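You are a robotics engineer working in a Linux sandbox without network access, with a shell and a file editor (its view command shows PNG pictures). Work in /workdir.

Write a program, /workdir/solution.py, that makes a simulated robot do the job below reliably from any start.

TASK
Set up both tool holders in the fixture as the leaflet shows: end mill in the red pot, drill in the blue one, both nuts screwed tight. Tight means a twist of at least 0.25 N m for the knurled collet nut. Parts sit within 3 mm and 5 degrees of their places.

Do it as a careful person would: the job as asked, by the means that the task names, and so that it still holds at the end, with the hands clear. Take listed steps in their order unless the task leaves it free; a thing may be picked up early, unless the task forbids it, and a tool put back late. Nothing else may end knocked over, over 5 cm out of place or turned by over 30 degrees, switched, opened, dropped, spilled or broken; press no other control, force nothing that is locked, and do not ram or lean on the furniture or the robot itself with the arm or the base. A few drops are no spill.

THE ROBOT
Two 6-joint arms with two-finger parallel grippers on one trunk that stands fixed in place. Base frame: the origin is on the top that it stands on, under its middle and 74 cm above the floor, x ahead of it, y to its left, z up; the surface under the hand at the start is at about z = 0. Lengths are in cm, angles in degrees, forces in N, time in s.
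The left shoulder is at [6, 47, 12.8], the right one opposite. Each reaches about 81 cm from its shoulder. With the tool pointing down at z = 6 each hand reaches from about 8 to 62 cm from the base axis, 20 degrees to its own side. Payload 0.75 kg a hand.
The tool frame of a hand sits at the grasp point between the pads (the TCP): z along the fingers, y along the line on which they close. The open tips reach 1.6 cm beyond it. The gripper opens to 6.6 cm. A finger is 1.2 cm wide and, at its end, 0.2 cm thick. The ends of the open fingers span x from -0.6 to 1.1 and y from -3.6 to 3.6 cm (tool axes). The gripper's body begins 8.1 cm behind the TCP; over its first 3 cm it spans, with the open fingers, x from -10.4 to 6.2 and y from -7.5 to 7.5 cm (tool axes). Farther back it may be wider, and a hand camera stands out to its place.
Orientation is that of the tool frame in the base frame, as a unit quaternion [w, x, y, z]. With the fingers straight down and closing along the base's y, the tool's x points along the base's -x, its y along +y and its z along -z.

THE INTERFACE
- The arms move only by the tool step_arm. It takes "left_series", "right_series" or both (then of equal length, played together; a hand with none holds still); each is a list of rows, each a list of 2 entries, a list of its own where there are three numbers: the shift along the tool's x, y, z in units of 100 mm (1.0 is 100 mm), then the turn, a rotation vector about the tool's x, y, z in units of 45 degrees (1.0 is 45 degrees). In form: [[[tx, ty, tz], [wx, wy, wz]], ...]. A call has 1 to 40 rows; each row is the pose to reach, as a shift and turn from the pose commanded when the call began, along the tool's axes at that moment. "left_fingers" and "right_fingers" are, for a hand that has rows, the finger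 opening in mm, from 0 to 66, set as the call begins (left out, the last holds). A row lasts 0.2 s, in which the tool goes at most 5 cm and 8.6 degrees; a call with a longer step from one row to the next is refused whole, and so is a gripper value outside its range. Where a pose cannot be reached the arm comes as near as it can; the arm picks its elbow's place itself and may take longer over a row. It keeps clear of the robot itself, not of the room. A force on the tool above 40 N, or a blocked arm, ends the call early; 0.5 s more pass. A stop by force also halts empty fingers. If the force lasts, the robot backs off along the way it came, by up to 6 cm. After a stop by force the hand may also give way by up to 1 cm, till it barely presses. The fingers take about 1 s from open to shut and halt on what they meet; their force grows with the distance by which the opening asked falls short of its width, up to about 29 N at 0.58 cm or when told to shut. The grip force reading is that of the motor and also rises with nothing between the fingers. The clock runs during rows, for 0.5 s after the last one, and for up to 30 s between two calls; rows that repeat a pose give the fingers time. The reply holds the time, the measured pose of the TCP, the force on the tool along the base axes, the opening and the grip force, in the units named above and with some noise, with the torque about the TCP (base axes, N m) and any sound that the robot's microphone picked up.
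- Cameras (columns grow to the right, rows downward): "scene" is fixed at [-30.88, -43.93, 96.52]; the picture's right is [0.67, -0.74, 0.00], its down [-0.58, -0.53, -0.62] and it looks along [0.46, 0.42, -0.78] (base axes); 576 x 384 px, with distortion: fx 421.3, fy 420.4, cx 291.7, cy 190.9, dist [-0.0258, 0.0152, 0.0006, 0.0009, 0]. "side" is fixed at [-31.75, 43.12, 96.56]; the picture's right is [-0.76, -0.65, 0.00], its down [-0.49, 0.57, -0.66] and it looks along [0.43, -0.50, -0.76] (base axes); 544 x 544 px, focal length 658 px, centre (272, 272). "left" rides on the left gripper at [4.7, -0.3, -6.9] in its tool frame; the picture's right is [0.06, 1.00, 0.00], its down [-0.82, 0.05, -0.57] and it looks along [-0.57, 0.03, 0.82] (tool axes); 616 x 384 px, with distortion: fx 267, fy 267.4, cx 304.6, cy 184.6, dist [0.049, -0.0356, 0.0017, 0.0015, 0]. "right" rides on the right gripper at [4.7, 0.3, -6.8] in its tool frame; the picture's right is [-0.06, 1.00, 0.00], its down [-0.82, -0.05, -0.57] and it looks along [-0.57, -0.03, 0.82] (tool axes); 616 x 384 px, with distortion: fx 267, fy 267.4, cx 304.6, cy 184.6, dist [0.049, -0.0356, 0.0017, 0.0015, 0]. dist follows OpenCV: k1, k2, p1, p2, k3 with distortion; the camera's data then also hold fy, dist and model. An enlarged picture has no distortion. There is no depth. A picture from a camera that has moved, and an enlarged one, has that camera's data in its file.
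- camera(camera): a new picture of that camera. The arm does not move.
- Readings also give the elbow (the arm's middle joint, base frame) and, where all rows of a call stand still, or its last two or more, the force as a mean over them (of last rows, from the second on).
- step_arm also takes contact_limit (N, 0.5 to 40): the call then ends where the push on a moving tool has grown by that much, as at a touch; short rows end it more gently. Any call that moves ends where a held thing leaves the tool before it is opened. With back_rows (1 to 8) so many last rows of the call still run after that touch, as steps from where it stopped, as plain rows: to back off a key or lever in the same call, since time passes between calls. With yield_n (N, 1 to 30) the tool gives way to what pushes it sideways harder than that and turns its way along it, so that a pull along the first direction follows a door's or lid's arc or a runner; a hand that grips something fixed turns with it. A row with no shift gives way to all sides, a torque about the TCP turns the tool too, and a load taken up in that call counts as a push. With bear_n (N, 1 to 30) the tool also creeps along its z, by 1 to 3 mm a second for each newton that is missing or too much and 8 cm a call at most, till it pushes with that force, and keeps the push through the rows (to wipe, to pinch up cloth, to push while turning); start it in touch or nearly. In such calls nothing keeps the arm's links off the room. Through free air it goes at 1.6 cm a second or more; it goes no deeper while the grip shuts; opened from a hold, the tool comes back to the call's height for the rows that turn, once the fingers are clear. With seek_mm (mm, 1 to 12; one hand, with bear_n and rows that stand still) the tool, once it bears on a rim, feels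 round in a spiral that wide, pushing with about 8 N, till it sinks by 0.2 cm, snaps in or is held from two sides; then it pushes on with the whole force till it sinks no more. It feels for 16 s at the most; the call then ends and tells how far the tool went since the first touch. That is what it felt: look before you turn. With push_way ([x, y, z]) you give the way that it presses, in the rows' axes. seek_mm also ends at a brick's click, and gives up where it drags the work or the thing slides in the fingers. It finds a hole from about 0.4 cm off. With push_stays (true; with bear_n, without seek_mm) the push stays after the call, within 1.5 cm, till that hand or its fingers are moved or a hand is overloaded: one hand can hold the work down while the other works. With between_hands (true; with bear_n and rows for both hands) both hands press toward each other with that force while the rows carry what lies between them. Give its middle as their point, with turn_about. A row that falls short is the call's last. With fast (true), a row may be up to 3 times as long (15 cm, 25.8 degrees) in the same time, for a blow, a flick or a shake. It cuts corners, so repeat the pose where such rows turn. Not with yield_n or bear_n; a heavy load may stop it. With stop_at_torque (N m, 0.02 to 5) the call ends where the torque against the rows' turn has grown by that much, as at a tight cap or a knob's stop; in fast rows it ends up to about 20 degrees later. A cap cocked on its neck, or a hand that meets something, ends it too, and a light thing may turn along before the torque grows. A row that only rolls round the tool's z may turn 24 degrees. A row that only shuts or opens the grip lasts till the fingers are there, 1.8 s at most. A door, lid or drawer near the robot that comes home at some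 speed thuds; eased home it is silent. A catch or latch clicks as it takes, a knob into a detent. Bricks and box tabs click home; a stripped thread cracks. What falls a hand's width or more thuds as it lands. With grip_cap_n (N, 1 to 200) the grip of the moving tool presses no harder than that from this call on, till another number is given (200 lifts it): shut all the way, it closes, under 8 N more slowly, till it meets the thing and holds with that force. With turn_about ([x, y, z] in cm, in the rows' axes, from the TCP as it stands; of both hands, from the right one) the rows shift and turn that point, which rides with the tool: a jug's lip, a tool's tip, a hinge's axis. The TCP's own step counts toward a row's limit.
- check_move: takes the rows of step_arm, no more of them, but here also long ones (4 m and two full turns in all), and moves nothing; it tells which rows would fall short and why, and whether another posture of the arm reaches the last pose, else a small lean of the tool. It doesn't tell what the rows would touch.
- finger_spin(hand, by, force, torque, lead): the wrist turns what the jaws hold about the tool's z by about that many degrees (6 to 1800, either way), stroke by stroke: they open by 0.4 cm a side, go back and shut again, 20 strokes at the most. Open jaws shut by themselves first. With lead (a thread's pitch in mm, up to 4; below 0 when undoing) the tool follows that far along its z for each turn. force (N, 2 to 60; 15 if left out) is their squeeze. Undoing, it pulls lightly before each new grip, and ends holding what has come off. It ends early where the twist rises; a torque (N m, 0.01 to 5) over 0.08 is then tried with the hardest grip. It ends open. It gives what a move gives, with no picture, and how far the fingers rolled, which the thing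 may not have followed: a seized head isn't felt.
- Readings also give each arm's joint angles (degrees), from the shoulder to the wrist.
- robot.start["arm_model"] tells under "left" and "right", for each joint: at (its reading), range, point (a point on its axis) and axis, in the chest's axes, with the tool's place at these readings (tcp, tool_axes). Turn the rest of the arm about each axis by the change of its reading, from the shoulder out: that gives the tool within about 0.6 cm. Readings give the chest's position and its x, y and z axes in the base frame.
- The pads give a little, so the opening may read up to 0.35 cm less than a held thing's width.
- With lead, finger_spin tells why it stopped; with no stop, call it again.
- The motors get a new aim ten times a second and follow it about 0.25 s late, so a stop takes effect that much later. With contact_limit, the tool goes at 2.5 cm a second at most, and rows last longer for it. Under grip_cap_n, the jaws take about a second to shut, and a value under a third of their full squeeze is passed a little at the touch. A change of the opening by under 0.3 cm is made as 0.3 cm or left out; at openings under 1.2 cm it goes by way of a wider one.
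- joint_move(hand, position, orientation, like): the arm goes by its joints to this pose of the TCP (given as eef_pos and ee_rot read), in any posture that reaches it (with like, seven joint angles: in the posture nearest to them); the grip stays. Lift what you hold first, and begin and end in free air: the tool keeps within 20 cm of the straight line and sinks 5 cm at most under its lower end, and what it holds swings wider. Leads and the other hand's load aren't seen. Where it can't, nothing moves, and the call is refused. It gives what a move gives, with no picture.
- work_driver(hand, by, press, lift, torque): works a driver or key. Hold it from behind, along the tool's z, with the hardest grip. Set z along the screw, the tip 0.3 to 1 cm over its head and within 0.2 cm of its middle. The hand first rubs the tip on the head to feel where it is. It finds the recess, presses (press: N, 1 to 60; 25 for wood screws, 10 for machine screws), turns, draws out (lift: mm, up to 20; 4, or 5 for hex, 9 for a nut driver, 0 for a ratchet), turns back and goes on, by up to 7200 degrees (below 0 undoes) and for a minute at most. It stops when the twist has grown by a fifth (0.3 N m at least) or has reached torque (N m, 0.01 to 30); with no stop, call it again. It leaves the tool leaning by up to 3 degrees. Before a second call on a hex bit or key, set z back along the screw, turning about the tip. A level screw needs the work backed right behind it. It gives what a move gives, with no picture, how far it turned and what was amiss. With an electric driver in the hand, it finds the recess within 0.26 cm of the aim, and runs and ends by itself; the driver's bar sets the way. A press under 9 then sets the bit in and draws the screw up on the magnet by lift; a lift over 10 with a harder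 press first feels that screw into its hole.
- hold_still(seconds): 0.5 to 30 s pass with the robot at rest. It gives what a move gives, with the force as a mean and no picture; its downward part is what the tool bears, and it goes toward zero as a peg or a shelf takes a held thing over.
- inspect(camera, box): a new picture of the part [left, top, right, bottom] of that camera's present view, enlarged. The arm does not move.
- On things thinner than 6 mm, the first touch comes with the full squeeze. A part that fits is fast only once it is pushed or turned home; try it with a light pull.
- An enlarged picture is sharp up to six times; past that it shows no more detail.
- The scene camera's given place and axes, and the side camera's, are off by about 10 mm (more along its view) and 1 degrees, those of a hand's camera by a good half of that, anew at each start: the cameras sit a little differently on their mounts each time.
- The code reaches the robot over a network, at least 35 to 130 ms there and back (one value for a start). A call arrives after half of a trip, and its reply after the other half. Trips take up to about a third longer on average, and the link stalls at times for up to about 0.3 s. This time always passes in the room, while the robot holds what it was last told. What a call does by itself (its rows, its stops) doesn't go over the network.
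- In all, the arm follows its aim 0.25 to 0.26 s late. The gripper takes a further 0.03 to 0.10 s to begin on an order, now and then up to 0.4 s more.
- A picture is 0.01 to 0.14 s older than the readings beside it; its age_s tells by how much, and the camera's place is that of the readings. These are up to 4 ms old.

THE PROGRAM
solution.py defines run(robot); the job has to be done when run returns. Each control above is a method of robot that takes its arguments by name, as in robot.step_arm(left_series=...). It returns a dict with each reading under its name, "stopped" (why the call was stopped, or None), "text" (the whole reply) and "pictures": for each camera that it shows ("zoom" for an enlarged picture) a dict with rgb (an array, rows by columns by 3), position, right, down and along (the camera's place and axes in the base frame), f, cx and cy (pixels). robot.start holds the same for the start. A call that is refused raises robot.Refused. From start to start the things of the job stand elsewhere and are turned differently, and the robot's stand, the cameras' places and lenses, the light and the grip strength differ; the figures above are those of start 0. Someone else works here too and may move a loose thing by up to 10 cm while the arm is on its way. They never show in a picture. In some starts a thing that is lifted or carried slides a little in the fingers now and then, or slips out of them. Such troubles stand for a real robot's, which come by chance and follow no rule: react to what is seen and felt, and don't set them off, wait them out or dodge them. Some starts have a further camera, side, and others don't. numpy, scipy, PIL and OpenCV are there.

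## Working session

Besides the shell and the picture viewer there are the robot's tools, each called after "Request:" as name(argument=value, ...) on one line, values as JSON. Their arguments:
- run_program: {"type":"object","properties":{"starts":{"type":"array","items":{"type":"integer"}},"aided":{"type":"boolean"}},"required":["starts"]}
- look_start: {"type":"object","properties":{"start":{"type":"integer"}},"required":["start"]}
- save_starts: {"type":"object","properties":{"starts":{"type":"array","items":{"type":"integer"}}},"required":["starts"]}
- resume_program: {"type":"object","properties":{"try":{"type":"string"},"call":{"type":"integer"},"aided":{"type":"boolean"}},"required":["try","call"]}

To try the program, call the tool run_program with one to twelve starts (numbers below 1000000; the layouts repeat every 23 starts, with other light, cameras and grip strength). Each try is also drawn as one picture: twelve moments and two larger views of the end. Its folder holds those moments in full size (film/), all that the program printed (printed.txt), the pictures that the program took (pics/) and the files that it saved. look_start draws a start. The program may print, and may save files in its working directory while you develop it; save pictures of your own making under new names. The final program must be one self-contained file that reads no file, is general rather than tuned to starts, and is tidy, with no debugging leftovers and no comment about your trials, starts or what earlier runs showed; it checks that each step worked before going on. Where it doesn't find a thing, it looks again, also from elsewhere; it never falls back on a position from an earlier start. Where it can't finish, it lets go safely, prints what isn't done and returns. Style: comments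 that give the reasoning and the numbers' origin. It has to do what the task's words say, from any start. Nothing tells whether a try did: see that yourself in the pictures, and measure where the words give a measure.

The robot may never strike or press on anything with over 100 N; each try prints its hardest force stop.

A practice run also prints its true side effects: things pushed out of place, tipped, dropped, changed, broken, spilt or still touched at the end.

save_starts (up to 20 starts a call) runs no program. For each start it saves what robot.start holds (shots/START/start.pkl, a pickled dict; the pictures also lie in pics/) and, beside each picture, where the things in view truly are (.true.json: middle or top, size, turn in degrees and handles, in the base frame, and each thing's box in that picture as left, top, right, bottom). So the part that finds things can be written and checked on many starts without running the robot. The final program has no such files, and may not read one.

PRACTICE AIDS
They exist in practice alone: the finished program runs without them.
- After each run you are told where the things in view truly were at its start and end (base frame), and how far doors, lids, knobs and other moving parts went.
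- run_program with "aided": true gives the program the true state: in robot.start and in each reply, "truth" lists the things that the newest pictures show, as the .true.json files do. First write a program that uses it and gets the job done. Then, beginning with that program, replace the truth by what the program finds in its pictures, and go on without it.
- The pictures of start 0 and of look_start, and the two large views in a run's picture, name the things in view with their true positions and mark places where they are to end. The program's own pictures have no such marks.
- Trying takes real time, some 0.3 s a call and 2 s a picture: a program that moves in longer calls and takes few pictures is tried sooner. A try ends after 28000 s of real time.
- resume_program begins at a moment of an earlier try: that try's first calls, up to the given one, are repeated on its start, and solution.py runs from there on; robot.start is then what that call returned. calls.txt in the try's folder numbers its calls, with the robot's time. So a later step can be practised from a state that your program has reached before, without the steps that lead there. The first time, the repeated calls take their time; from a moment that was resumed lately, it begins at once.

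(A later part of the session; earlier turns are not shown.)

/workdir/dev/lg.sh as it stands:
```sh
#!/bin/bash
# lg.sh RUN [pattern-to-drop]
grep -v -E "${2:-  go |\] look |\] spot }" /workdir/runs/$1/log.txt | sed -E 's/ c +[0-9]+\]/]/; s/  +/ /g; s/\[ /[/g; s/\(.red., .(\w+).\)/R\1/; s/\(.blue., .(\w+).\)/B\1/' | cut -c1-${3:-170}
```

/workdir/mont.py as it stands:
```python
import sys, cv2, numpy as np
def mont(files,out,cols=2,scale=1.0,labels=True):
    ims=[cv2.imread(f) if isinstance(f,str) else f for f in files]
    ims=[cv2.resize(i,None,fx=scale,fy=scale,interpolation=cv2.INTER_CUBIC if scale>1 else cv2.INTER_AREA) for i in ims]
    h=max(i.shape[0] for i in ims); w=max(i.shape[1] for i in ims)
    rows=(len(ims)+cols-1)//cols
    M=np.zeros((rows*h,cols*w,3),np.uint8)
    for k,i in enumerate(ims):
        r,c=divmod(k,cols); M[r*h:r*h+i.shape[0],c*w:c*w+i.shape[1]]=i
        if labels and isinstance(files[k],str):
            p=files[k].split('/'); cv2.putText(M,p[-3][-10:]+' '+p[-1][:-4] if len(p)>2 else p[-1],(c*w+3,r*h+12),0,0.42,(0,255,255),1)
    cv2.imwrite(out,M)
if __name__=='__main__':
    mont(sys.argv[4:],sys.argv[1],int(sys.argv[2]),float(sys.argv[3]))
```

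```bash
cd /workdir; cat src/40_arm.py
```

```text
# ---------------------------------------------------------------------------------------------
# The arms. Lengths, ranges and joint order are those of robot.start["arm_model"].
# Joints: waist, shoulder, elbow, forearm roll, wrist pitch, wrist roll.
# ---------------------------------------------------------------------------------------------

UPPER_ARM, FOREARM, HAND = np.array([5.955, 0, 30]), 30.0, 20.0
JOINT_AXES = (2, 1, 1, 2, 1, 2)
LINKS = pose([(0, 0, 0), (0, 0, 0), UPPER_ARM, (0, 0, FOREARM), (0, 0, 0), (0, 0, 0)])
# The ranges, less 4 degrees so that an aim may lead the joint. The elbow, straight at 11
# degrees, is kept bent.
LOWEST = np.array([-171, -100, 24, -171, -101, -171]) * DEG
HIGHEST = np.array([171, 66, 174, 171, 122, 171]) * DEG
WIDE_OPEN = 6.6


def link_frames(q):
    """The frames of the six links and of the tool, seen from the shoulder."""
    frames, T = [], np.eye(4)
    for j, axis in enumerate(JOINT_AXES):
        a, b = (axis + 1) % 3, (axis + 2) % 3
        link = np.tile(LINKS[j], q.shape[:-1] + (1, 1))
        link[..., a, a] = link[..., b, b] = np.cos(q[..., j])
        link[..., b, a] = np.sin(q[..., j])
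        link[..., a, b] = -link[..., b, a]
        T = T @ link
        frames.append(T)
    return np.stack(frames + [T @ pose(HAND * Z)], -3)


def joint_angles(T):
    """Joints for tool poses seen from the shoulder, elbow up and wrist bent down; nan if too far."""
    wrist = T[..., :3, 3] - HAND * T[..., :3, 2]
    out, far = np.hypot(wrist[..., 0], wrist[..., 1]), np.linalg.norm(wrist, axis=-1)
    length, bend = np.linalg.norm(UPPER_ARM), np.arctan2(UPPER_ARM[0], UPPER_ARM[2])
    cosine = (far ** 2 + length ** 2 - FOREARM ** 2) / (2 * far * length)
    upper = np.arctan2(out, wrist[..., 2]) - np.arccos(np.clip(cosine, -1, 1))
    fore = np.arctan2(out - length * np.sin(upper), wrist[..., 2] - length * np.cos(upper))
    M = inverse(spin(Z, heading(wrist)) @ spin(Y, fore)) @ T
    q = np.stack([heading(wrist), upper - bend, fore - upper + bend, heading(M[..., :2, 2]),
                  np.arccos(np.clip(M[..., 2, 2], -1, 1)), np.arctan2(M[..., 2, 1], -M[..., 2, 0])], -1)
    return np.where(np.abs(cosine)[..., None] < 1, q, np.nan)


def jacobian(frames):
    """Twist of the tool (shift of the TCP, turn) per radian of each joint, one joint a row."""
    axes = np.stack([frames[..., j, :3, axis] for j, axis in enumerate(JOINT_AXES)], -2)
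    return np.concatenate([np.cross(axes, frames[..., 6:, :3, 3] - frames[..., :6, :3, 3]), axes], -1)


def gravity_torques(q, load):
    """N m on each joint. Link masses (kg) are rough; the calibration scales what they cause."""
    frames = link_frames(q)
    axes, torques = jacobian(frames)[..., 3:], 0
    for link, middle, mass in ((1, (3, 0, 21), 0.8), (2, (0, 0, 16), 0.75), (5, (-1, 0, 10), 0.8),
                               (5, (0, 0, HAND), load)):
        lever = place(frames[..., link, :, :], middle)[..., None, :] - frames[..., :6, :3, 3]
        arm = (np.cross(Z, lever) * axes).sum(-1) * (np.arange(6) <= link)
        torques = torques + 0.098 * np.asarray(mass)[..., None] * arm
    return torques


def told_camera(picture):
    axes = np.array([picture[axis] for axis in ('right', 'down', 'along')]).T
    return pose(picture['position'], Rotation.from_matrix(axes).as_rotvec())


def balls(points, radius):
    points = np.asarray(points, float).reshape(-1, 3)
    return np.c_[points, np.full(len(points), radius)]


@lru_cache(maxsize=32)
def body_balls(opening):
    """Balls (x, y, z, radius) that cover the upper arm, the forearm and the hand, by frame."""
    upper = np.vstack([balls(grid((0,), (0,), (14, 18, 22, 26)), 2.2),
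                       balls(grid((0, 3, 6), (-1.8, 1.8), (30,)), 2.2)])
    fore = balls(grid((0,), (0,), np.linspace(2, 30, 8)), 4)
    fingers = []
    for back in (0, 0.4, 0.8, 1.3, 1.9, 2.6, 3.4, 4.3, 5.3, 6.4, 7.5, 8.7):
        low, high = finger_corners(back)[[0, 3]]
        counts = np.ceil((high - low)[:2] / (0.5 + 0.15 * back)).astype(int) + 1
        section = grid(*map(np.linspace, low[:2], high[:2], counts), low[2:])
        fingers.append(section[((section == low) | (section == high))[:, :2].any(1)])
    fingers = np.vstack(fingers) + (0, opening / 2, 0)
    # The body is the box that the robot's description gives; then the wrist motor and the camera.
    body = grid(np.linspace(-9.2, 5, 9), np.linspace(-6.3, 6.3, 8), (-9.3, -11.5))
    hand = [balls([fingers, fingers * (1, -1, 1)], 0), balls(body, 1.2),
            balls(grid((-4, 0), (-2, 2), (-15, -19)), 4), balls(grid((5.4,), (-1, 1), (-7.9,)), 2.3)]
    return {1: upper, 2: fore, 6: np.vstack(hand)}


class Arm:
    """One arm: what it reads, where it truly is, and how to make it go where it should.

    q always means joint readings. The readings are off by degrees, so true poses come from a
    model with joint offsets, give under load, and shifts of the foot and of the camera, which is
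    fitted anew whenever the hand's camera sees the fixture."""

    # Expected sizes of the model's terms: offsets, give per N m, foot twist, camera twist.
    SPREAD = np.r_[[4 * DEG] * 6, np.array([0.01, 0.15, 0.2, 1, 1, 0.01]) * DEG,
                   [0.8] * 3, [0.7 * DEG] * 3, [0.04] * 3, [0.2 * DEG] * 3]

    def __init__(self, robot, side):
        self.robot, self.side = robot, side
        self.sign = 1 if side == 'left' else -1
        self.shoulder = pose((6, 47 * self.sign, 12.8))
        self.terms, self.sightings, self.load = np.zeros(24), [], 0.0
        self.read(robot.start)
        self.lose_aim()
        picture = robot.start['pictures'][side]
        self.told_mount = inverse(self.nominal(self.q)) @ told_camera(picture)
        self.seat = self.mount = self.told_mount
        self.table_colour = table_colour(colour_features(picture['rgb']), np.array([-0.27, -0.09, 4.4]))
        self.first_view = View(picture, self)

    def nominal(self, q):
        return self.shoulder @ link_frames(q)[..., 6, :, :]

    def read(self, reply):
        """Take the readings. Joints and tool pose are both rounded, so they are averaged."""
        self.reply = reply
        q = np.delete(reply[self.side + '_joint angles'], 2) * DEG
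        q *= np.where([1, 0, 0, 1, 0, 1], -self.sign, 1)
        frames = self.shoulder @ link_frames(q)
        turn = Rotation.from_quat(np.roll(reply[self.side + '_ee_rot'], -1))
        miss = np.r_[reply[self.side + '_eef_pos'] - frames[6, :3, 3],
                     (turn * Rotation.from_matrix(frames[6, :3, :3]).inv()).as_rotvec()]
        scale = 0.03 * DEG / np.r_[[0.01] * 3, [0.04 * DEG] * 3]
        J = jacobian(frames) * scale
        self.q = q + np.linalg.solve(J @ J.T + np.eye(6), J @ (miss * scale))
        self.opening = reply[self.side + '_grip_width']
        self.squeeze = reply[self.side + '_grasp_force']

    # -- where the arm truly is ---------------------------------------------------------------

    def frames_at(self, q, load, terms=None):
        terms = self.terms if terms is None else terms
        true = q + terms[..., :6] + terms[..., 6:12] * gravity_torques(q, load)
        return (self.shoulder @ twist(terms[..., 12:18]))[..., None, :, :] @ link_frames(true)

    def tool_at(self, q, load):
        return self.frames_at(q, load)[..., 6, :, :]

    @property
    def tool(self):
        return self.tool_at(self.q, self.load)

    def solve(self, T):
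        """The readings at which the tool truly is at T; nan where it cannot get there."""
        true = joint_angles(inverse(self.shoulder @ twist(self.terms[12:18])) @ T)
        q = true - self.terms[:6]
        for _ in range(2):
            q = true - self.terms[:6] - self.terms[6:12] * gravity_torques(q, self.load)
        # A nearly straight wrist would make the two roll joints whirl, so that is ruled out too.
        good = ((q > LOWEST) & (q < HIGHEST)).all(-1) & (q[..., 4] > 14 * DEG)
        return np.where(good[..., None], q, np.nan)

    def look(self, box=None):
        if box is None:
            reply = self.robot.camera(camera=self.side)
        else:
            reply = self.robot.inspect(camera=self.side, box=box)
        picture = reply['pictures'][self.side if box is None else 'zoom']
        # The joints creep a little at rest; the picture's own data say where they are now.
        self.q = joint_angles(inverse(self.shoulder) @ told_camera(picture) @ inverse(self.told_mount))
        return View(picture, self)

    def find_mount(self, view):
        """Find where the camera sits on the hand, from the fingers in its picture."""
        edges, best = FingerEdges(view.opening), None
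        # The mount is off by up to 1.5 cm, or 50 px, so the fit begins from the best of many shifts.
        shifts = grid(*[np.linspace(-1.6, 1.6, 17)] * 3)
        local = place(inverse(self.mount) @ pose(shifts), edges.rows[::3, :3])
        uv = view.project(local)
        along = view.project(local + 0.01 * rotate(inverse(self.mount), edges.rows[::3, 3:])) - uv
        u, v = np.moveaxis(np.clip(uv + 0.5, 0, view.size - 1).astype(int), -1, 0)
        distance = view.edge_distance[np.round(heading(along) / np.pi * 8).astype(int) % 8, v, u]
        for shift in shifts[np.argsort(np.minimum(distance, 8).mean(1, dtype=float))[:6]]:
            fit = Fit(edges, view.tool @ pose(shift), [view], None,
                      np.diag([0.5] * 3 + [0.4 * DEG] * 3), reaches=(8, 5, 3, 2, 2))
            best = fit if best is None or fit.support > best.support else best
        if best.support > 0.7:
            self.seat = self.mount = inverse(best.T) @ view.T
            view.place()
        return best.support > 0.7

    def misfits(self, terms, stands):
        """For rows of model terms and fixture poses: the sightings' errors, in standard deviations.

        The model misses by about 0.5 mm and 0.15 degrees, but alike at like postures; so the
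        newest sighting is trusted most, and the model is exact where the hand is now."""
        q, load, seen, covariance = map(np.array, zip(*self.sightings))
        apart = np.minimum(np.abs(q - q[-1]).max(1) / (20 * DEG), 1)
        apart[:-1] = np.maximum(apart[:-1], 0.4)
        miss = (0.1 + apart)[:, None] * np.r_[[0.05] * 3, [0.15 * DEG] * 3]
        whiten = np.linalg.inv(np.linalg.cholesky(covariance + miss[..., None] ** 2 * np.eye(6)))
        cameras = self.frames_at(q, load, terms)[..., 6, :, :] @ self.seat @ twist(terms[..., 18:])
        errors = (whiten @ untwist(inverse(cameras) @ stands @ inverse(seen))[..., None])[..., 0]
        # A sighting that is over 5 deviations off is probably wrong, and counts for less.
        return (errors / np.sqrt(1 + (errors[0] ** 2).sum(1) / 25)[:, None]).reshape(len(terms), -1)

    def add_sighting(self, view, fit):
        """Note the fixture's pose in the camera's frame, with the covariance of a twist there."""
        lever = place(inverse(view.T), place(fit.T, FIXTURE.middle))
        R = view.T[:3, :3].T
        A = np.block([[R, np.cross(lever, R.T).T], [np.zeros((3, 3)), R]])
        covariance = A @ np.linalg.inv(fit.weight + np.eye(6) * 1e-2) @ A.T
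        self.sightings.append((view.q, view.load, inverse(view.T) @ fit.T, covariance))

    # -- moving -------------------------------------------------------------------------------

    def lead(self, q, way):
        """How far the aims must lead the joints to drag them to q, each going its way (+1, -1).

        Measured with small steps: the soft servos sag with the torque on them, and friction,
        which grows with that torque, holds a joint till the aim is some tenths of a degree away."""
        torque = gravity_torques(q, self.load)
        sag = torque * (0, 0.2, 0.08, 0.4, 0.3, 0)
        band = np.array([0.16, 0.52, 0.1, 0.12, 0.19, 0.21]) + np.abs(torque) * (0, 0.09, 0.1, 0.09, 0, 0)
        return (way * band - sag) * DEG

    def lose_aim(self):
        """After a stop the robot's own aim is unknown; begin again from the likeliest."""
        self.way, self.moves = np.zeros(6), 0
        self.aim = self.q + self.lead(self.q, self.way)

    def send(self, aims, opening=None, **options):
        """Play joint aims as rows. True unless the robot stopped early."""
        for first in range(0, len(aims), 40):
            chunk = aims[first:first + 40]
            steps = untwist(inverse(self.nominal(self.aim)) @ self.nominal(chunk))
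            rows = (steps / np.repeat([10, 45 * DEG], 3)).reshape(-1, 2, 3).tolist()
            options[self.side + '_series'] = rows
            if opening is not None:
                options[self.side + '_fingers'] = float(np.clip(opening, 0, WIDE_OPEN) * 10)
            self.read(self.robot.step_arm(**options))
            if self.reply['stopped'] or 'out of reach' in self.reply['text']:
                self.lose_aim()
                return False
            self.aim = chunk[-1]
        return True

    def follow(self, path, speed=20.0, free=True, turning=None, **options):
        """Go through the joint waypoints at up to speed cm/s and turning degrees/s. Rows count from
        the robot's own aim, which is never told: after a free move, the readings correct it."""
        path, aims, moved = np.vstack([self.q, path]), [self.aim], np.zeros(6, bool)
        # In fine work, a joint that goes on as it last went keeps the lead that it has now.
        onward = self.way * (not free)
        extra = self.aim - self.q - self.lead(self.q, self.way)
        for a, b in zip(path, path[1:]):
            moving = np.abs(b - a) > 0.02 * DEG
            self.way, moved = np.where(moving, np.sign(b - a), self.way), moved | moving
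            leg = np.linspace(a, b, 2 + int(np.abs(b - a).max() / (2 * DEG)))
            aims += list(np.where(moved, leg + self.lead(leg, self.way) + extra * (self.way == onward), self.aim))
        aims = np.array(aims)
        poses = self.nominal(aims)
        steps = untwist(inverse(poses[:-1]) @ poses[1:])
        # A row lasts 0.2 s and may turn 8.6 degrees; slow moves turn more slowly too.
        turning = turning or min(37.5, 7.5 + 2.5 * speed)
        cost = np.maximum(np.linalg.norm(steps[:, :3], axis=1) / (0.2 * speed),
                          np.linalg.norm(steps[:, 3:], axis=1) / (0.2 * turning * DEG))
        cost = np.r_[0, np.cumsum(cost + 1e-9)]
        # Easing in and out keeps the soft arm and what hangs in the fingers from swinging.
        count = int(np.ceil(cost[-1])) + 2
        pace = np.minimum(np.minimum(np.arange(count), np.arange(count)[::-1]) + 1, 3) / 3
        times = np.r_[np.cumsum(pace) / pace.sum(), 1] * cost[-1]
        done = self.send(np.array([np.interp(times, cost, joint) for joint in aims.T]).T, **options)
        if done and free:
            self.moves += 1
            self.aim = self.aim - moved * (path[-1] - self.q) / min(self.moves + 0.1, 3)
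        return done

    def line(self, goal, start=None):
        """Joint waypoints along which the tool goes straight to the goal; nan where it cannot."""
        start = self.tool if start is None else start
        step = untwist(inverse(start) @ goal)
        count = 1 + int(max(np.linalg.norm(step[:3]) / 1.0, np.linalg.norm(step[3:]) / (4 * DEG)))
        return self.solve(start @ twist(np.linspace(0, 1, count + 1)[1:, None] * step))

    def slack(self, way):
        """How far the aims have to go, each its way, before the joints begin to follow."""
        return np.maximum(way * (self.q + self.lead(self.q, way) - self.aim), 0.1 * DEG) * (way * self.way < way ** 2)

    def nudge(self, by):
        """Move the joints a little. The slack is only roughly known, so each nudge takes up half."""
        before, way = self.q, np.sign(by)
        done = self.send(np.tile(self.aim + by + way * self.slack(way) / 2, (2, 1)))
        self.way = np.where(way == 0, self.way, way * (way * (self.q - before) > 0.04 * DEG))
        return done

    def settle(self, point, target, tolerance, upward=0.4):
        """Bring a point that rides with the tool to the target. Returns the miss that is left.

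        A joint that is moved lands about 0.06 degrees off, and farther if it has slack to take up;
        so the set of joints is chosen that leaves the least miss with that counted in. A miss in
        height counts by the factor upward, and a degree of tilt counts as 0.7 mm."""
        weights = np.array([1, 1, upward, 4, 4, 4])
        for _ in range(10):
            frames = self.frames_at(self.q, self.load)
            miss = np.r_[target - place(frames[6], point), 0, 0, 0] * weights
            if not tolerance < np.linalg.norm(miss) < 1.0:
                break
            frames[6] = frames[6] @ pose(point)
            options = []
            for chosen in list(product((0, 1), repeat=6))[1:]:
                J = jacobian(frames) * np.outer(chosen, weights)
                by = np.linalg.solve(J @ J.T + np.eye(6), J @ miss)
                scatter = 0.06 * DEG + 0.2 * self.slack(np.sign(by))
                options.append((((by @ J - miss) ** 2).sum() + ((J * scatter[:, None]) ** 2).sum(), by))
            if not self.nudge(min(options, key=lambda option: option[0])[1]):
                break
        return np.linalg.norm((target - place(self.tool, point)) * weights[:3])

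    def carry(self, mass):
        """With another load, the joints no longer stand at the edge of their slack."""
        self.load, self.way = mass, np.zeros(6)

    def fingers(self, opening, force=200):
        """Open to that many cm, or shut (0) with at most that many N."""
        return self.send(np.array([self.aim]), opening, grip_cap_n=force)

    def roll(self, angle, step=20 * DEG, wait=0, **options):
        """Turn the last joint alone, clockwise from behind, by at most step in each row. The first
        rows wait for the fingers. Returns the twist in N m that the hand then holds against."""
        turns = np.linspace(0, angle, 1 + int(np.ceil(abs(angle) / step)))
        self.way[5] = np.sign(angle)
        self.send(self.aim + np.outer(np.pad(turns, (wait, 2), 'edge'), np.eye(6)[5]), **options)
        return -self.tool[:3, 2] @ self.reply[self.side + '_moment']

    def clearance(self, qs, things, opening=None, carried=None):
        """The least gap between arm and things at each of the postures qs.

        carried are more balls, in the tool's frame. The upper arm stands on the arm's own foot."""
        frames = self.frames_at(qs, self.load)
        body = dict(body_balls(round(self.opening if opening is None else opening, 1)))
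        if carried is not None:
            body[6] = np.vstack([body[6], carried])
        points = np.concatenate([place(frames[:, link], b[:, :3]) for link, b in body.items()], 1)
        radii = np.concatenate([b[:, 3] for b in body.values()])
        gaps = points[..., 2] - radii
        # The robot refuses to bring a hand within about 6 cm of its own upper arm's axis.
        hand = place(inverse(frames[:, 1]) @ frames[:, 6], body[6][:, :3])
        own = np.linalg.norm(hand - np.clip(hand[..., 2:], 0, 30) * Z, axis=-1) - body[6][:, 3] - 6
        gaps[:, 0] = np.minimum(gaps[:, 0], own.min(1))
        for thing in things:
            gaps = np.minimum(gaps, thing.gap(points.reshape(-1, 3)).reshape(len(qs), -1) - radii - thing.berth)
        return gaps.min(1)


def calibrate(arms, fixture, free):
    """Fit the arms' models to their sightings, and with free also the fixture's place."""
    spread = np.r_[np.tile(Arm.SPREAD, len(arms)), np.array([10, 10, 1]) * (1 if free else 1e-6)]
    x = np.r_[np.concatenate([arm.terms for arm in arms]), 0, 0, 0] / spread
    trials = 1e-4 * np.vstack([0 * x, np.eye(len(x))])[:, None]

    def unpack(x):
        values = x * spread
        stand = fixture.T @ pose(values[..., -3:] * (1, 1, 0), values[..., -3:] * Z)
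        return np.split(values[..., :-3], len(arms), -1), stand

    for _ in range(4):
        terms, stands = unpack(x + trials)
        errors = np.hstack([arm.misfits(own, stands) for arm, own in zip(arms, terms)])
        J = (errors[1:] - errors[0]) / 1e-4
        x = x - np.linalg.solve(J @ J.T + np.eye(len(x)), J @ errors[0] + x)
    terms, fixture.T = unpack(x)
    for arm, own in zip(arms, terms):
        arm.terms, arm.mount = own, arm.seat @ twist(own[18:])
```

```bash
cd /workdir; cat dev/hooks2.py; cat dev/x_dev.py; cat dev/hooks.py; cat dev/util.py
```

```text
def _P(T): return f'{T[:3,3]} tilt {angle_between(T[:3,2],Z)/DEG:.1f}'
def _trace(cls, name, show):
    f = getattr(cls, name)
    def g(s, *a, **k):
        r = f(s, *a, **k)
        try: log(name, show(s, r, *a, **k))
        except Exception as e: log(name, 'show failed', repr(e))
        return r
    setattr(cls, name, g)
def _grip(g): return f'foot {g[:3,3]} slant {np.arctan2(-g[0,2],-g[2,2])/DEG:.1f} side {np.arcsin(g[1,2])/DEG:.1f}'
_trace(Hands, 'choose', lambda s, g, n, T, d: f'{n} {d} ' + ('None' if g is None else f'{g.arm.side} {tuple(g.hold)[:3]} open {g.opening:.1f} {_grip(g.grip)}'))
_trace(Hands, 'confirm', lambda s, r, v, n: f"{r} {_P(s.things[n].T)} {_STATE['fit']} {_truth_near(s, n)}")
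_trace(Hands, 'measure', lambda s, r, a, n, *x: f"{_grip(s.held[n])} | {_P(s.things[n].T)} {'MOVED' if s.grasp.grip is s.held[n] else ''} w {a.opening} {_truth_near(s, n)}")
_trace(Hands, 'lower', lambda s, r, a, by, *x: f"{by:.2f} short {r:.2f} tcp {a.tool[:3,3]} F {a.reply[a.side+'_ft_force']}")
_trace(Arm, 'settle', lambda a, r, p, t, *x: f"{r:.2f} miss {t-place(a.tool,p)} n {_STATE.pop('nudges',0)}")
_trace(Arm, 'nudge', lambda a, r, by: (_STATE.update(nudges=_STATE.get('nudges',0)+1), f'  go by {by/DEG} way {a.way} tcp {a.tool[:3,3]}')[1])
_trace(Bench, 'shift_fixture', lambda s, r, T: f"{T[:2,3]} {heading(T[:3,0])/DEG:.1f} TRUE {truth_of('fixture')}")
_trace(Bench, 'find', lambda s, r, n: f"{n} {s.things[n].middle} {_P(s.things[n].T)}")
_trace(Hands, 'put_down', lambda s, r, a, n: f"{n} {_P(s.things[n].T)}")
_trace(Job, 'turning_plan', lambda s, r, n, h, e, sw: f"room {r[0]:.1f} sweep {sw/DEG:.0f}")
_trace(Arm, 'fingers', lambda a, r, *x: f"{np.round(x,1)} -> {a.opening} {a.squeeze} z {a.tool[2,3]:.2f}")
def _word(n): return {'holder': 'holder', 'collet': n[0] + ' collet', 'cutter': {'red': 'mill', 'blue': 'drill'}[n[0]], 'nut': 'nut'}[n[1]]
def _truth_near(s, n):
    c = truth_of(_word(n))
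    if not c: return ''
    t = min(c, key=lambda t: np.linalg.norm(t[0] - s.things[n].middle))
    return f"TRUE d {t[0] - s.things[n].middle} tilt {t[1]}"
def _truth_in(s, n):
    tr = _STATE['views'][-1]['truth']
    if not tr: return ''
    fx = [t for t in tr if 'fixture' in t['name']]; c = [t for t in tr if _word(n) in t['name']]
    if not c or not fx: return 'not in truth'
    p = s.over_pot(n, 0)[:3, 3]
    t = min(c, key=lambda t: np.linalg.norm(np.array(t['centre'][:2]) - p[:2]))
    return f"TRUE foot {t['centre'][2] - KINDS[n].solid.middle[2]:.1f} off {np.linalg.norm(np.array(t['centre'][:2]) - p[:2]):.1f} tilt {t['tilt']} yaw {wrap(t['yaw'] - fx[0]['yaw'], 180):.0f} fix {fx[0]['centre'][:2]} {fx[0]['yaw']}"
_agree = agreement
def agreement(*a):
    _STATE['agree'] = _agree(*a); return _STATE['agree']
def _insp(s, r, n):
    T = inverse(s.over_pot(n, 0)) @ s.things[n].T
    return f"{n} {r} {_P(T)} yaw {wrap(heading(T[:3,0]),np.pi)/DEG:.0f} {_STATE['fit']} ag {_STATE.pop('agree', 9):.2f} {_truth_in(s, n)}"
_trace(Job, 'inspect', _insp)
def _rolled(a, r, an, *x, **k):
    t = ''
    if _STATE.get('roll_truth') and an > 0:
        reply = a.reply; a.robot.camera(camera='scene'); p = a.tool[:3, 3]
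        t = [(x['centre'], x['tilt'], x['yaw']) for x in _STATE['last_truth'] or () if 'fixture' in x['name'] or 'nut' in x['name'] and np.linalg.norm(x['centre'] - p) < 4]
    return f"{an/DEG:.0f} twist {r:.2f} lag {(a.aim[5]-a.q[5])/DEG:.1f} tcp {a.tool[:3,3]} roll {a.q[5]/DEG:.1f} w {a.opening} {a.squeeze} F {np.array(a.reply[a.side+'_ft_force']).round()} {t}"
_trace(Arm, 'roll', _rolled)
def print(*a):
    log('PRINT', *a)
    if _STATE.get('echo') or str(a[0])[:4] in ('Not ', 'Both'): _print(*a)
_follow = Arm.follow
def _arm_follow(s, path, speed=20.0, free=True, **k):
    r = _follow(s, path, speed, free, **k); e = s.tool[:3, 3] - s.tool_at(np.asarray(path)[-1], s.load)[:3, 3]
    log('  go', s.side[0], 'v', speed, 'tcp', s.tool[:3, 3], 'err', e, 'dq', (s.q - np.asarray(path)[-1]) / DEG, 'F', np.array(s.reply[s.side + '_ft_force']).round(), 'M', s.reply[s.side + '_moment'][2])
    return r
Arm.follow = _arm_follow
def _after(cls, name):
    f = getattr(cls, name)
    def g(s, *a, **k):
        r = f(s, *a, **k); _STATE['views'][-1]['after'] = _snap(s); _STATE['views'][-1]['held'] = dict(s.held); return r
    setattr(cls, name, g)
for _n in ('confirm', 'measure', 'inspect'): _after(Job, _n)
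def checkpoint(b, label):
    arms = {a.side: {k: v for k, v in a.__dict__.items() if k not in ('robot', 'first_view')} for a in (b.left, b.right)}
    for d in arms.values(): d['reply'] = {k: v for k, v in d['reply'].items() if k != 'pictures'}
    _pk.dump(dict(arms=arms, things=_snap(b), held=b.held, n=_STATE['n'], active=b.active.side, first={r['side']: r for r in _STATE['views'][:2]},
                  grasp=b.grasp and b.grasp._replace(arm=b.grasp.arm.side)._asdict() | dict(hold=tuple(b.grasp.hold))), open(f'cp_{label}.pkl', 'wb'))
    log('CHECKPOINT', label, 'call', _STATE['n'])
def restore(robot, run, label):
    C = _pk.load(open(f'/workdir/runs/{run}/cp_{label}.pkl', 'rb'))
    pics = {k: dict(r['meta'], rgb=cv2.imdecode(r['png'], 1)) for k, r in C['first'].items()}
    robot.start = dict(robot.start, pictures=pics); b = Job(robot); _STATE['n'] = C['n']
    for a in (b.left, b.right): a.__dict__.update(C['arms'][a.side]); a.first_view.__dict__.pop('cover', None)
    b.things = {k: Thing(FIXTURE if k == 'fixture' else KINDS[k].solid, T) for k, T in C['things'].items()}
    b.held, b.active = C['held'], getattr(b, C['active'])
    if C['grasp']: g = C['grasp']; b.grasp = Grasp(getattr(b, g['arm']), Hold(*g['hold']), g['grip'], g['opening'])
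    return b
def truth_of(word):
    return [(np.array(t['centre']), t['tilt'], t['yaw']) for t in _STATE['views'][-1]['truth'] or () if word in t['name']]
_install = Job.install
def _job_install(s, n):
    checkpoint(s, n[0] + '_' + n[1]); _install(s, n)
Job.install = _job_install
_STATE.update(limit=1700, roll_truth=True)
# ===== dev hooks (not in the final program) =====
import pickle as _pk, time as _tm, traceback as _tb
np.set_printoptions(precision=2, suppress=True, linewidth=200)
_LOG = open('log.txt', 'w')
_STATE = dict(t=0.0, n=0, views=[], calls=[], truth={}, bench=None, npic=0)
import builtins; _print = builtins.print
def log(*a):
    _print(f"[{_STATE['n']:3d} {_STATE['t']:6.1f} c{_tm.process_time():5.0f}]", *a, file=_LOG, flush=True)
class _Spy:
    def __init__(s, r):
        s.r = r; s.start = r.start; s.Refused = r.Refused; s.note(r.start)
    def note(s, r):
        _STATE['t'] = r.get('time', _STATE['t'])
        _STATE['last_truth'] = r.get('truth')
    def __getattr__(s, name):
        def call(**kw):
            r = getattr(s.r, name)(**kw); _STATE['n'] += 1; s.note(r)
            _STATE['calls'].append((name, kw, {k: v for k, v in r.items() if k != 'pictures'}))
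            extra = [l for l in r['text'].split('\n') if any(w in l for w in ('leant', 'out of reach', 'sound', 'heard', 'thud', 'click', 'crack'))]
            if r.get('stopped') or extra: log('!!', name, r.get('stopped'), extra)
            if _STATE['t'] > _STATE.get('limit', 1500): raise TimeoutError('dev limit')
            return r
        return call
_vinit = View.__init__
def _view_init(s, picture, arm):
    _vinit(s, picture, arm); s.anchored = False
    s.rec = dict(n=_STATE['n'], side=arm.side, q=arm.q, opening=arm.opening, load=arm.load, meta={k: v for k, v in picture.items() if k != 'rgb'},
                 png=cv2.imencode('.jpg', picture['rgb'], [1, 98, cv2.IMWRITE_JPEG_SAMPLING_FACTOR, cv2.IMWRITE_JPEG_SAMPLING_FACTOR_444])[1], truth=_STATE.get('last_truth'))
    _STATE['views'].append(s.rec)
View.__init__ = _view_init
_vplace = View.place
def _snap(b):
    return {k: t.T.copy() for k, t in b.things.items()}
_look = Bench.look
def _bench_look(s, arm, *a, **k):
    v = _look(s, arm, *a, **k)
    v.rec.update(terms=arm.terms.copy(), seat=arm.seat, mount=arm.mount, things=_snap(s), anchored=v.anchored, table=arm.table_colour)
    log('look', len(_STATE['views']) - 1, arm.side, 'tcp', v.tool[:3, 3], 'q', (arm.q / DEG).round(), 'anch', v.anchored, _STATE.get('fit'))
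    return v
Bench.look = _bench_look
_finit = Fit.__init__
def _fit_init(s, solid, guess, *a, **k):
    _finit(s, solid, guess, *a, **k)
    _STATE['fit'] = (round(float(s.support), 2), s.count, round(float(np.linalg.norm(place(s.T, solid.middle) - place(guess, solid.middle))), 2))
Fit.__init__ = _fit_init
_binit = Bench.__init__
def _bench_init(s, robot):
    _STATE['bench'] = s; _binit(s, robot)
Bench.__init__ = _bench_init
def _save():
    b = _STATE['bench']
    _pk.dump(dict(views=_STATE['views'], calls=_STATE['calls'], things=_snap(b), arms={a.side: dict(terms=a.terms, seat=a.seat, mount=a.mount, table=a.table_colour, sightings=a.sightings) for a in (b.left, b.right)}), open('rec.pkl', 'wb'))
def wrap_run(f):
    def run(robot):
        try: f(_Spy(robot))
        except Exception:
            log(_tb.format_exc()); _print(_tb.format_exc()[-120:])
        finally: _save()
    return run
_spot = Bench.spot
def _bench_spot(s, name, *a):
    _STATE['fit'] = None; T, sure = _spot(s, name, *a)
    log('spot', name, sure, None if T is None else (place(T, KINDS[name].solid.middle), round(angle_between(T[:3, 2], Z) / DEG)), _STATE.get('fit'))
    return T, sure
Bench.spot = _bench_spot
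if 'run' in globals(): run = wrap_run(run)
import sys,time,pickle,glob,json,os; sys.path[:0]=['/workdir/dev','/workdir']
import sol; from sol import *
from mont import mont
np.set_printoptions(precision=2,suppress=True,linewidth=190)
def pic(path):
    j=json.load(open(path[:-4]+'.json')); j['rgb']=cv2.imread(path)[...,::-1]; return j
def draw(v,items,scale=1.5,others=None,text=''):
    im=cv2.resize((255*(v.rgb[...,::-1]/255.)**0.7).astype(np.uint8),None,fx=scale,fy=scale,interpolation=cv2.INTER_CUBIC)
    for k,(solid,T) in enumerate(items):
        rows=solid.outline(place(inverse(T),v.eye)); W=place(T,rows[:,:3]); L=place(inverse(v.T),W); ok=v.shows(L)
        for s2,T2 in items:
            if T2 is not T: ok[ok]=~Thing(s2,T2).hides(v.eye,W[ok])
        for u in (v.project(L[ok])+.5)*scale-.5: cv2.circle(im,tuple((u*16).round().astype(int).tolist()),12,[(0,255,255),(255,0,255),(255,255,0),(0,128,255)][k%4],-1,cv2.LINE_AA,4)
    cv2.putText(im,text,(4,16),0,.55,(255,255,255),1,cv2.LINE_AA)
    return im
class Stub:
    def __init__(s,start): s.start=start
    def camera(s,camera): return dict(pictures={camera:s.next})
def start_of(run):
    return pickle.load(open('/workdir/shots/%d/start.pkl'%int(run.split('start')[1]),'rb'))
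def load(run):
    """views of a dev run, with the calibration that the run ended with"""
    R=pickle.load(open(f'/workdir/runs/{run}/rec.pkl','rb')); V=[]; b=None
    for r in R['views']:
        p=dict(r['meta']); p['rgb']=cv2.imdecode(r['png'],1); r['pic']=p
    st=dict([c[2] for c in R['calls'] if 'left_joint angles' in c[2]][0]); st['pictures']={r['side']:r['pic'] for r in R['views'][:2]}
    b=Bench(Stub(st))
    for a in (b.left,b.right):
        A=R['arms'][a.side]; a.terms,a.seat,a.mount,a.table_colour,a.sightings=A['terms'],A['seat'],A['mount'],A['table'],A['sightings']
    return b,R
def view(b,r,then=False):
    a=getattr(b,r['side']); a.q,a.opening,a.load=r['q'],r['opening'],r['load']
    if then and 'terms' in r: a.terms,a.mount,a.seat=r['terms'],r['mount'],r['seat']
    v=View(r['pic'],a); v.rec=r; return v
def state(run,k,cls=None,back=14):
    """the bench as it was just after view k"""
    b,R=load(run); h=(cls or Hands)(b.left.robot); h.left,h.right=b.left,b.right
    for r in R['views'][2:k+1]:
        a=getattr(h,r['side'])
        if 'terms' in r: a.terms,a.mount,a.seat=r['terms'],r['mount'],r['seat']
        a.q,a.opening,a.load=r['q'],r['opening'],r['load']
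    r=R['views'][k]
    h.things={n:Thing(FIXTURE if n=='fixture' else KINDS[n].solid,T) for n,T in r['things'].items()}
    h.views=[view(h,x) for x in R['views'][max(2,k+1-back):k+1]]
    for a in (h.left,h.right): a.first_view.place()
    return h,R
def show(run,ks,names=None,scale=1.0,cols=2,crop=None,nxt=0):
    """views ks of a run, with the things as known just after (nxt=1: as known at the next look)"""
    b,R=load(run); ims=[]
    for k in ks:
        r=R['views'][k]; v=view(b,r,True); Ts=r.get('after',r['things'])
        items=[(FIXTURE if n=='fixture' else KINDS[n].solid,T) for n,T in Ts.items() if names is None and not isinstance(n,str) or names and (n in names or n[1] in names)]
        im=draw(v,items,scale,text=f'{run} {k}')
        if crop: im=im[int(crop[1]*scale):int(crop[3]*scale),int(crop[0]*scale):int(crop[2]*scale)]
        ims.append(im)
    ims+=[ims[0]*0]*(-len(ims)%cols)
    return np.vstack([np.hstack(ims[i:i+cols]) for i in range(0,len(ims),cols)])
```

```bash
cd /workdir; cat src/30_vision.py
```

```text
# ---------------------------------------------------------------------------------------------
# Seeing: colours say roughly where a solid is, edges say exactly where.
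# ---------------------------------------------------------------------------------------------

def colour_features(rgb):
    """log(red/green), log(blue/green) and log brightness, at half size to calm the grain."""
    log = np.log(cv2.pyrDown(rgb.astype(np.float32)) + 4)
    return np.dstack([log[..., 0] - log[..., 1], log[..., 2] - log[..., 1], log.mean(-1)])


def table_colour(features, otherwise):
    """Features of the green table top, if a twentieth of the picture shows it."""
    green = (features[..., 0] < -0.14) & (features[..., 1] < 0.1) & (features[..., 2] > 3.6)
    return np.median(features[green], 0) if green.mean() > 0.05 else otherwise


class View:
    """A picture from a hand's camera, made free of distortion."""

    def __init__(self, picture, arm):
        self.arm, self.q, self.opening, self.load = arm, arm.q, arm.opening, arm.load
        self.f, self.centre = picture['f'], np.array([picture['cx'], picture['cy']])
        self.rgb = np.ascontiguousarray(picture['rgb'])
        if picture.get('dist') is not None:
            lens, ideal = [np.array([[self.f, 0, self.centre[0]], [0, fy, self.centre[1]], [0, 0, 1]])
                           for fy in (picture['fy'], self.f)]
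            self.rgb = cv2.undistort(self.rgb, lens, np.array(picture['dist'], float), None, ideal)
        self.smooth = cv2.GaussianBlur(self.rgb.astype(np.float32), (0, 0), 0.8)
        self.size = np.array(self.rgb.shape[1::-1])
        # An edge has to stand well clear of this camera's grain (grey levels per pixel).
        slope = np.linalg.norm(self.smooth[:, 2:] - self.smooth[:, :-2], axis=2) / 2
        self.faint = max(2.0, 3 * np.median(slope))
        self.place()

    def place(self):
        """Take the camera's pose from the arm's present calibration."""
        self.tool = self.arm.tool_at(self.q, self.load)
        self.T = self.tool @ self.arm.mount
        self.eye = self.T[:3, 3]

    def project(self, points):
        """Pixels of points given in the camera's frame."""
        return self.f * points[..., :2] / np.maximum(points[..., 2:], 1e-3) + self.centre

    def cells(self, points):
        """Row and column of points in the half-size maps, and which lie in the picture."""
        uv = self.project(points)
        inside = ((uv > 3) & (uv < self.size - 4)).all(-1)
        cell = (np.where(inside[..., None], uv, 0) / 2 + 0.5).astype(int)
        return cell[..., 1], cell[..., 0], inside

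    @cached_property
    def rays(self):
        vu = grid(np.arange(0, self.size[1], 2), np.arange(0, self.size[0], 2))
        return unit(np.c_[(vu[:, ::-1] - self.centre) / self.f, np.ones(len(vu))])

    def as_map(self, values):
        return values.reshape((self.size[::-1] + 1) // 2)

    @cached_property
    def cover(self):
        """Distance to the hand's own fingers in each cell, their outline widened by 4 px."""
        mount = self.arm.mount
        depth = make_fingers(self.opening).cast(mount[:3, 3], rotate(mount, self.rays))[0]
        return cv2.erode(self.as_map(np.minimum(depth, 1e3)).astype(np.float32), np.ones((5, 5)))

    def shows(self, points):
        """Which points (camera frame) are in the picture and not behind a finger."""
        row, column, inside = self.cells(points)
        return inside & (np.linalg.norm(points, axis=-1) < self.cover[row, column])

    @cached_property
    def likeness(self):
        """Log likelihood of each paint in each cell; a twentieth of the cells may be anything."""
        features = colour_features(self.rgb)
        features -= table_colour(features, self.arm.table_colour)
        maps = np.array([np.exp(-0.5 * (((features - mean) / spread) ** 2).sum(-1)) / np.prod(spread)
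                         for mean, spread in PAINTS.values()])
        return np.log(maps + 0.05 * maps[PAINT['other']] + 0.05).astype(np.float32)

    def expect(self, known):
        """Work out how much better each paint explains each cell than the known things do."""
        rays = rotate(self.T, self.rays)
        depth, paint = np.full(len(rays), 1e3), np.full(len(rays), PAINT['other'])
        for thing in known:
            hit, colour = thing.cast(self.eye, rays)
            paint = np.where(hit < depth, colour, paint)
            depth = np.minimum(hit, depth)
        paint = np.where(self.cover < self.as_map(depth), PAINT['black'], self.as_map(paint))
        # A cell is explained by what is expected within one cell of it, or, 3 less well, by
        # anything at all.
        anything = self.likeness.max(0)
        explained = anything - 3
        for index in np.unique(paint):
            near = cv2.dilate((paint == index).astype(np.uint8), np.ones((3, 3))) > 0
            like = self.likeness[index] if index < PAINT['paper'] else anything - 0.7
            explained = np.where(near, np.maximum(explained, like), explained)
        self.evidence = np.clip(self.likeness - explained, -3, 3) / 3
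        self.depth = np.minimum(self.as_map(depth) + 0.2, self.cover)

    @cached_property
    def edge_distance(self):
        """For 8 edge directions, the distance in px from each cell to the nearest such edge."""
        gx, gy = (cv2.Sobel(self.smooth, cv2.CV_32F, *order) / 8 for order in ((1, 0), (0, 1)))
        channel = (gx * gx + gy * gy).argmax(-1)[..., None]
        gx, gy = (np.take_along_axis(g, channel, -1)[..., 0] for g in (gx, gy))
        edge = cv2.Canny((gx * 40).astype(np.int16), (gy * 40).astype(np.int16),
                         25 * self.faint, 50 * self.faint, L2gradient=True) > 0
        sector = np.arctan2(gx, -gy) / np.pi * 8
        masks = [~(edge & (np.abs(wrap(sector - k, 8)) < 0.85)) for k in range(8)]
        return np.array([cv2.distanceTransform(mask.astype(np.uint8), cv2.DIST_L2, 3)
                         for mask in masks]).clip(0, 30).astype(np.float16)

    def glimpse(self, solid, local):
        """For poses in the camera's frame: the colour evidence at the solid's 64 points, which
        of these show, their paints, its 64 edge rows, and the area that it turns to the camera."""
        bearing = ((inverse(local)[:, :3, 3] - solid.middle) @ BEARINGS.T).argmax(1)
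        points, paints, edges, area = (part[bearing] for part in solid.glimpses)
        points = place(local, points)
        row, column, seen = self.cells(points)
        seen &= np.linalg.norm(points, axis=-1) < self.depth[row, column]
        return self.evidence[paints, row, column] * seen, seen, paints, edges, area

    def rate(self, solid, poses, reach=None):
        """How well the solid fits here at each pose, from -1 to 1: by colour, and by edges
        within reach px if that is given. What is hidden or out of the picture counts 0."""
        local = inverse(self.T) @ poses
        evidence, _, _, edges, area = self.glimpse(solid, local)
        score = evidence.mean(1) * area
        if reach is None:
            return score
        points = place(local, edges[..., :3])
        row, column, seen = self.cells(points)
        seen &= np.linalg.norm(points, axis=-1) < self.depth[row, column] + 0.2
        uv = self.project(points)
        along = self.project(points + 0.01 * rotate(local, edges[..., 3:])) - uv
        sector = np.round(heading(along) / np.pi * 8).astype(int) % 8
        uv = np.where(seen[..., None], uv + 0.5, 0).astype(int)
        near = 1 - np.minimum(self.edge_distance[sector, uv[..., 1], uv[..., 0]] / reach, 1)
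        return (score + 2 * ((near - 0.25) * seen).mean(1)) / 2

    def edge_offsets(self, uv, normals, reach):
        """Distance along each normal to the likeliest edge within reach px, nan for none."""
        steps = np.arange(-reach - 1, reach + 1.01, 0.5)
        lines = uv[:, None] + normals[:, None] * steps[:, None]
        aside = normals[:, None, ::-1] * (1.5, -1.5)
        profile = sum(cv2.remap(self.smooth, (lines + k * aside).astype(np.float32), None,
                                cv2.INTER_LINEAR, borderMode=cv2.BORDER_REPLICATE)
                      for k in (-1, 0, 1)) / 3
        slope = np.linalg.norm(profile[:, 2:] - profile[:, :-2], axis=2)
        before, here, after = slope[:, :-2], slope[:, 1:-1], slope[:, 2:]
        peak = (here >= before) & (here > after) & (here > self.faint)
        merit = peak * np.minimum(here, 20) * np.exp(-0.5 * (steps[2:-2] / (0.6 * reach)) ** 2)
        best = np.arange(len(uv)), merit.argmax(1)
        bend = np.minimum(before + after - 2 * here, -1e-6)[best]
        offset = steps[2:-2][best[1]] + 0.25 * (before - after)[best] / bend
        return np.where(merit[best] > 0, offset, np.nan)

    def edge_errors(self, solid, T, others, reach):
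        """For the solid's visible edge points: px to the picture's edges, and how these change
        with a twist of the solid about its middle, along the world's axes."""
        rows = solid.outline(place(inverse(T), self.eye))
        world = place(T, rows[:, :3])
        local = place(inverse(self.T), world)
        seen = self.shows(local) if others is not None else self.cells(local)[2]
        for thing in others or ():
            seen[seen] = ~thing.hides(self.eye, world[seen])
        if not seen.any():
            return np.zeros(0), np.zeros((0, 6))
        world, local = world[seen], local[seen]
        uv = self.project(local)
        along = unit(self.project(local + 0.01 * rotate(inverse(self.T) @ T, rows[seen, 3:])) - uv)
        normals = along[:, ::-1] * (1, -1)
        slope = np.c_[normals, -(normals * local[:, :2]).sum(1) / local[:, 2]] * self.f / local[:, 2:]
        slope = rotate(self.T, slope)
        lever = world - place(T, solid.middle)
        return self.edge_offsets(uv, normals, reach), np.c_[slope, np.cross(lever, slope)]


def nudged(solid, T, x):
    """The pose T after the twists x about the solid's middle, along the world's axes."""
    middle = pose(place(T, solid.middle))
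    return middle @ twist(x) @ inverse(middle) @ T


def rate(solid, poses, views, reach=None):
    return sum(view.rate(solid, poses, reach) for view in views)


def agreement(solid, T, views, mark):
    """The mean evidence for the paint mark (or for all) where the solid at T would show it.
    Near views count for far more, as small patches blur into their surroundings from afar."""
    evidence, seen, paints = np.array(
        [view.glimpse(solid, inverse(view.T) @ T[None])[:3] for view in views]).swapaxes(0, 1)
    distances = np.linalg.norm([view.eye - place(T, solid.middle) for view in views], axis=1)
    marked = seen * (30 / np.maximum(distances, 15)[:, None, None]) ** 4
    if mark is not None:
        marked *= paints == PAINT[mark]
    return (evidence * marked).sum() / (marked.sum() + 1)


def freedom(solid, T, frame, sizes):
    """A spread for the solid at T, from the sizes of its twists about another frame's axes."""
    axes = frame[:3, :3]
    lever = place(T, solid.middle) - frame[:3, 3]
    return np.block([[axes, np.cross(axes.T, lever).T], [np.zeros((3, 3)), axes]]) * sizes


def polish(solid, poses, views, spread):
    """The best pose near the given ones, by random trials that close in on it round by round."""
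    for reach, scale, keep in ((10, 1, 12), (7, 0.5, 8), (5, 0.25, 5), (4, 0.12, 3), (3, 0.06, 1)):
        parents = poses[RNG.integers(len(poses), size=400)]
        steps = RNG.normal(size=(400, 6)) @ spread.T * scale
        poses = np.concatenate([poses, nudged(solid, parents, steps)])
        scores = rate(solid, poses, views, reach)
        poses = poses[np.argsort(-scores)[:keep]]
    return poses[0], scores.max()


class Fit:
    """A solid's pose fitted to edges. The columns of spread are twists that it may be off by.

    support is the share of its visible edge points that lie within a pixel of a picture's edge,
    count their number, and weight the inverse covariance of the twist that the edges give."""

    def __init__(self, solid, guess, views, others, spread, reaches=(5, 4, 3, 2, 2)):
        prior = np.linalg.inv(spread @ spread.T)
        self.T, moved = guess, np.zeros(6)
        for reach in reaches:
            errors, slopes = map(np.concatenate, zip(
                *[view.edge_errors(solid, self.T, others, reach) for view in views]))
            found = np.isfinite(errors)
            errors, slopes, step = errors[found], slopes[found], np.zeros(6)
            for _ in range(4):
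                # Cauchy weights, as some matches are wrong. Neighbours err alike, so one point
                # is trusted to 1 px only, though it is found to about a quarter of that.
                trust = 1 / (1 + ((errors - slopes @ step) / (0.25 * reach)) ** 2)
                self.weight = slopes.T @ (trust[:, None] * slopes)
                step = np.linalg.solve(self.weight + prior, slopes.T @ (trust * errors) - prior @ moved)
            self.T, moved = nudged(solid, self.T, step), moved + step
        self.count = len(found)
        self.support = (np.abs(errors - slopes @ step) < 1).sum() / max(self.count, 1)


def resting(solid, heights, tilts=(0,), yaws=1):
    """Poses with the solid's middle over the origin at these heights, leaning by these degrees."""
    height, tilt, yaw = grid(heights, tilts, np.arange(yaws) * 2 * np.pi / yaws).T
    return pose(np.outer(height, Z)) @ spin(Z, yaw) @ spin(Y, tilt * DEG) @ pose(-solid.middle)


def search(solid, rests, spots, views, spread, count=3):
    """The best few poses for a solid, trying each rest at each spot (x, y).

    Spots where the pictures show nothing new in the solid's colours are passed over."""
    paints = np.unique(solid.paints[solid.paints != PAINT['other']])
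    heights = place(rests, solid.middle)[:, 2].round(1)
    novelty = [cv2.blur(view.evidence[paints].max(0), (3, 3)) for view in views]
    poses = []
    for height in np.unique(heights):
        points, hope = np.c_[spots, np.full(len(spots), height)], 0
        for view, novel in zip(views, novelty):
            local = place(inverse(view.T), points)
            row, column, seen = view.cells(local)
            seen &= np.linalg.norm(local, axis=1) < view.depth[row, column] + solid.radius / 3
            hope = hope + novel[row, column] * seen
        best = np.argsort(-hope)[:min((hope > 0).sum(), 4000 // (heights == height).sum())]
        poses.append((pose(points[best] * (1, 1, 0))[:, None] @ rests[heights == height]).reshape(-1, 4, 4))
    poses = np.concatenate(poses)
    if not len(poses):
        return []
    scores, middles, found = rate(solid, poses, views), place(poses, solid.middle), []
    while len(found) < count and len(poses):
        near = np.linalg.norm(middles - middles[scores.argmax()], axis=1) < 0.4 * solid.radius
        T, score = polish(solid, poses[near][np.argsort(-scores[near])[:8]], views, spread)
        found.append((score, T))
        poses, scores, middles = poses[~near], scores[~near], middles[~near]
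    return [T for _, T in sorted(found, key=lambda item: -item[0])]
```

```bash
cd /workdir; bash dev/lg.sh 025_start0 "  go |\] look |\] spot |nudge|fingers|turning_plan" 200 | awk -F'[][ ]+' '$2>=368' | head -70
```

```text
[369 1346.3] roll 1 twist 0.19 lag 1.3 tcp [13.96 -9.09 16.11] roll -61.9 w 4.01 28.4 F [2. 4. 3.] [([18.3, -9.0, 5.0], 0, 0.0), ([13.8, -9.0, 15.1], 0, -68.0)]
[371 1348.3] roll 1 twist 0.21 lag 1.7 tcp [13.95 -9.09 16.11] roll -61.3 w 4.01 28.7 F [-0. -1. -0.] [([18.3, -9.0, 5.0], 0, 0.0), ([13.8, -9.0, 15.1], 0, -68.0)]
[373 1350.3] roll 1 twist 0.24 lag 2.1 tcp [13.96 -9.09 16.1 ] roll -60.7 w 4.01 28.5 F [-2. -5. 0.] [([18.3, -9.0, 5.0], 0, 0.0), ([13.8, -9.0, 15.1], 0, -69.0)]
[375 1352.2] roll 1 twist 0.26 lag 2.2 tcp [13.96 -9.09 16.11] roll -59.8 w 4.01 28.2 F [-1. -5. 1.] [([18.3, -9.0, 5.0], 0, 0.0), ([13.8, -9.0, 15.1], 0, -70.0)]
[377 1354.2] roll 1 twist 0.31 lag 2.1 tcp [13.95 -9.09 16.11] roll -58.7 w 4.01 28.2 F [1. 1. 2.] [([18.3, -9.0, 5.0], 0, 0.0), ([13.8, -9.0, 15.1], 0, -71.0)]
[379 1356.2] roll 1 twist 0.27 lag 2.3 tcp [13.95 -9.08 16.12] roll -57.9 w 4.01 28.2 F [-2. -6. 1.] [([18.3, -9.0, 5.0], 0, 0.0), ([13.8, -9.0, 15.1], 0, -72.0)]
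[381 1358.1] roll 1 twist 0.33 lag 2.0 tcp [13.95 -9.08 16.11] roll -56.6 w 4.01 27.6 F [0. 0. 2.] [([18.3, -9.0, 5.0], 0, 0.0), ([13.8, -9.0, 15.1], 0, -73.0)]
[383 1360.1] roll 1 twist 0.33 lag 2.4 tcp [13.95 -9.09 16.11] roll -56.0 w 4.01 28.9 F [-0. -5. 1.] [([18.3, -9.0, 5.0], 0, 0.0), ([13.8, -9.0, 15.1], 0, -74.0)]
[385 1362.0] roll 1 twist 0.42 lag 2.4 tcp [13.95 -9.08 16.09] roll -55.0 w 4.01 28.3 F [-0. -5. -0.] [([18.3, -9.0, 5.0], 0, 0.0), ([13.8, -9.0, 15.1], 0, -75.0)]
[391 1374.3] inspect Rnut True [-0.03 -0.02 13.91] tilt 0.6 yaw 4 (0.75, 339, 0.03) ag 0.73 TRUE foot 13.8 off 0.2 tilt 0 yaw -75 fix [18.3, -9.0] 0.0
[392 1379.2] PRINT Not done: collet for the blue pot, drill, nut for the blue pot
```

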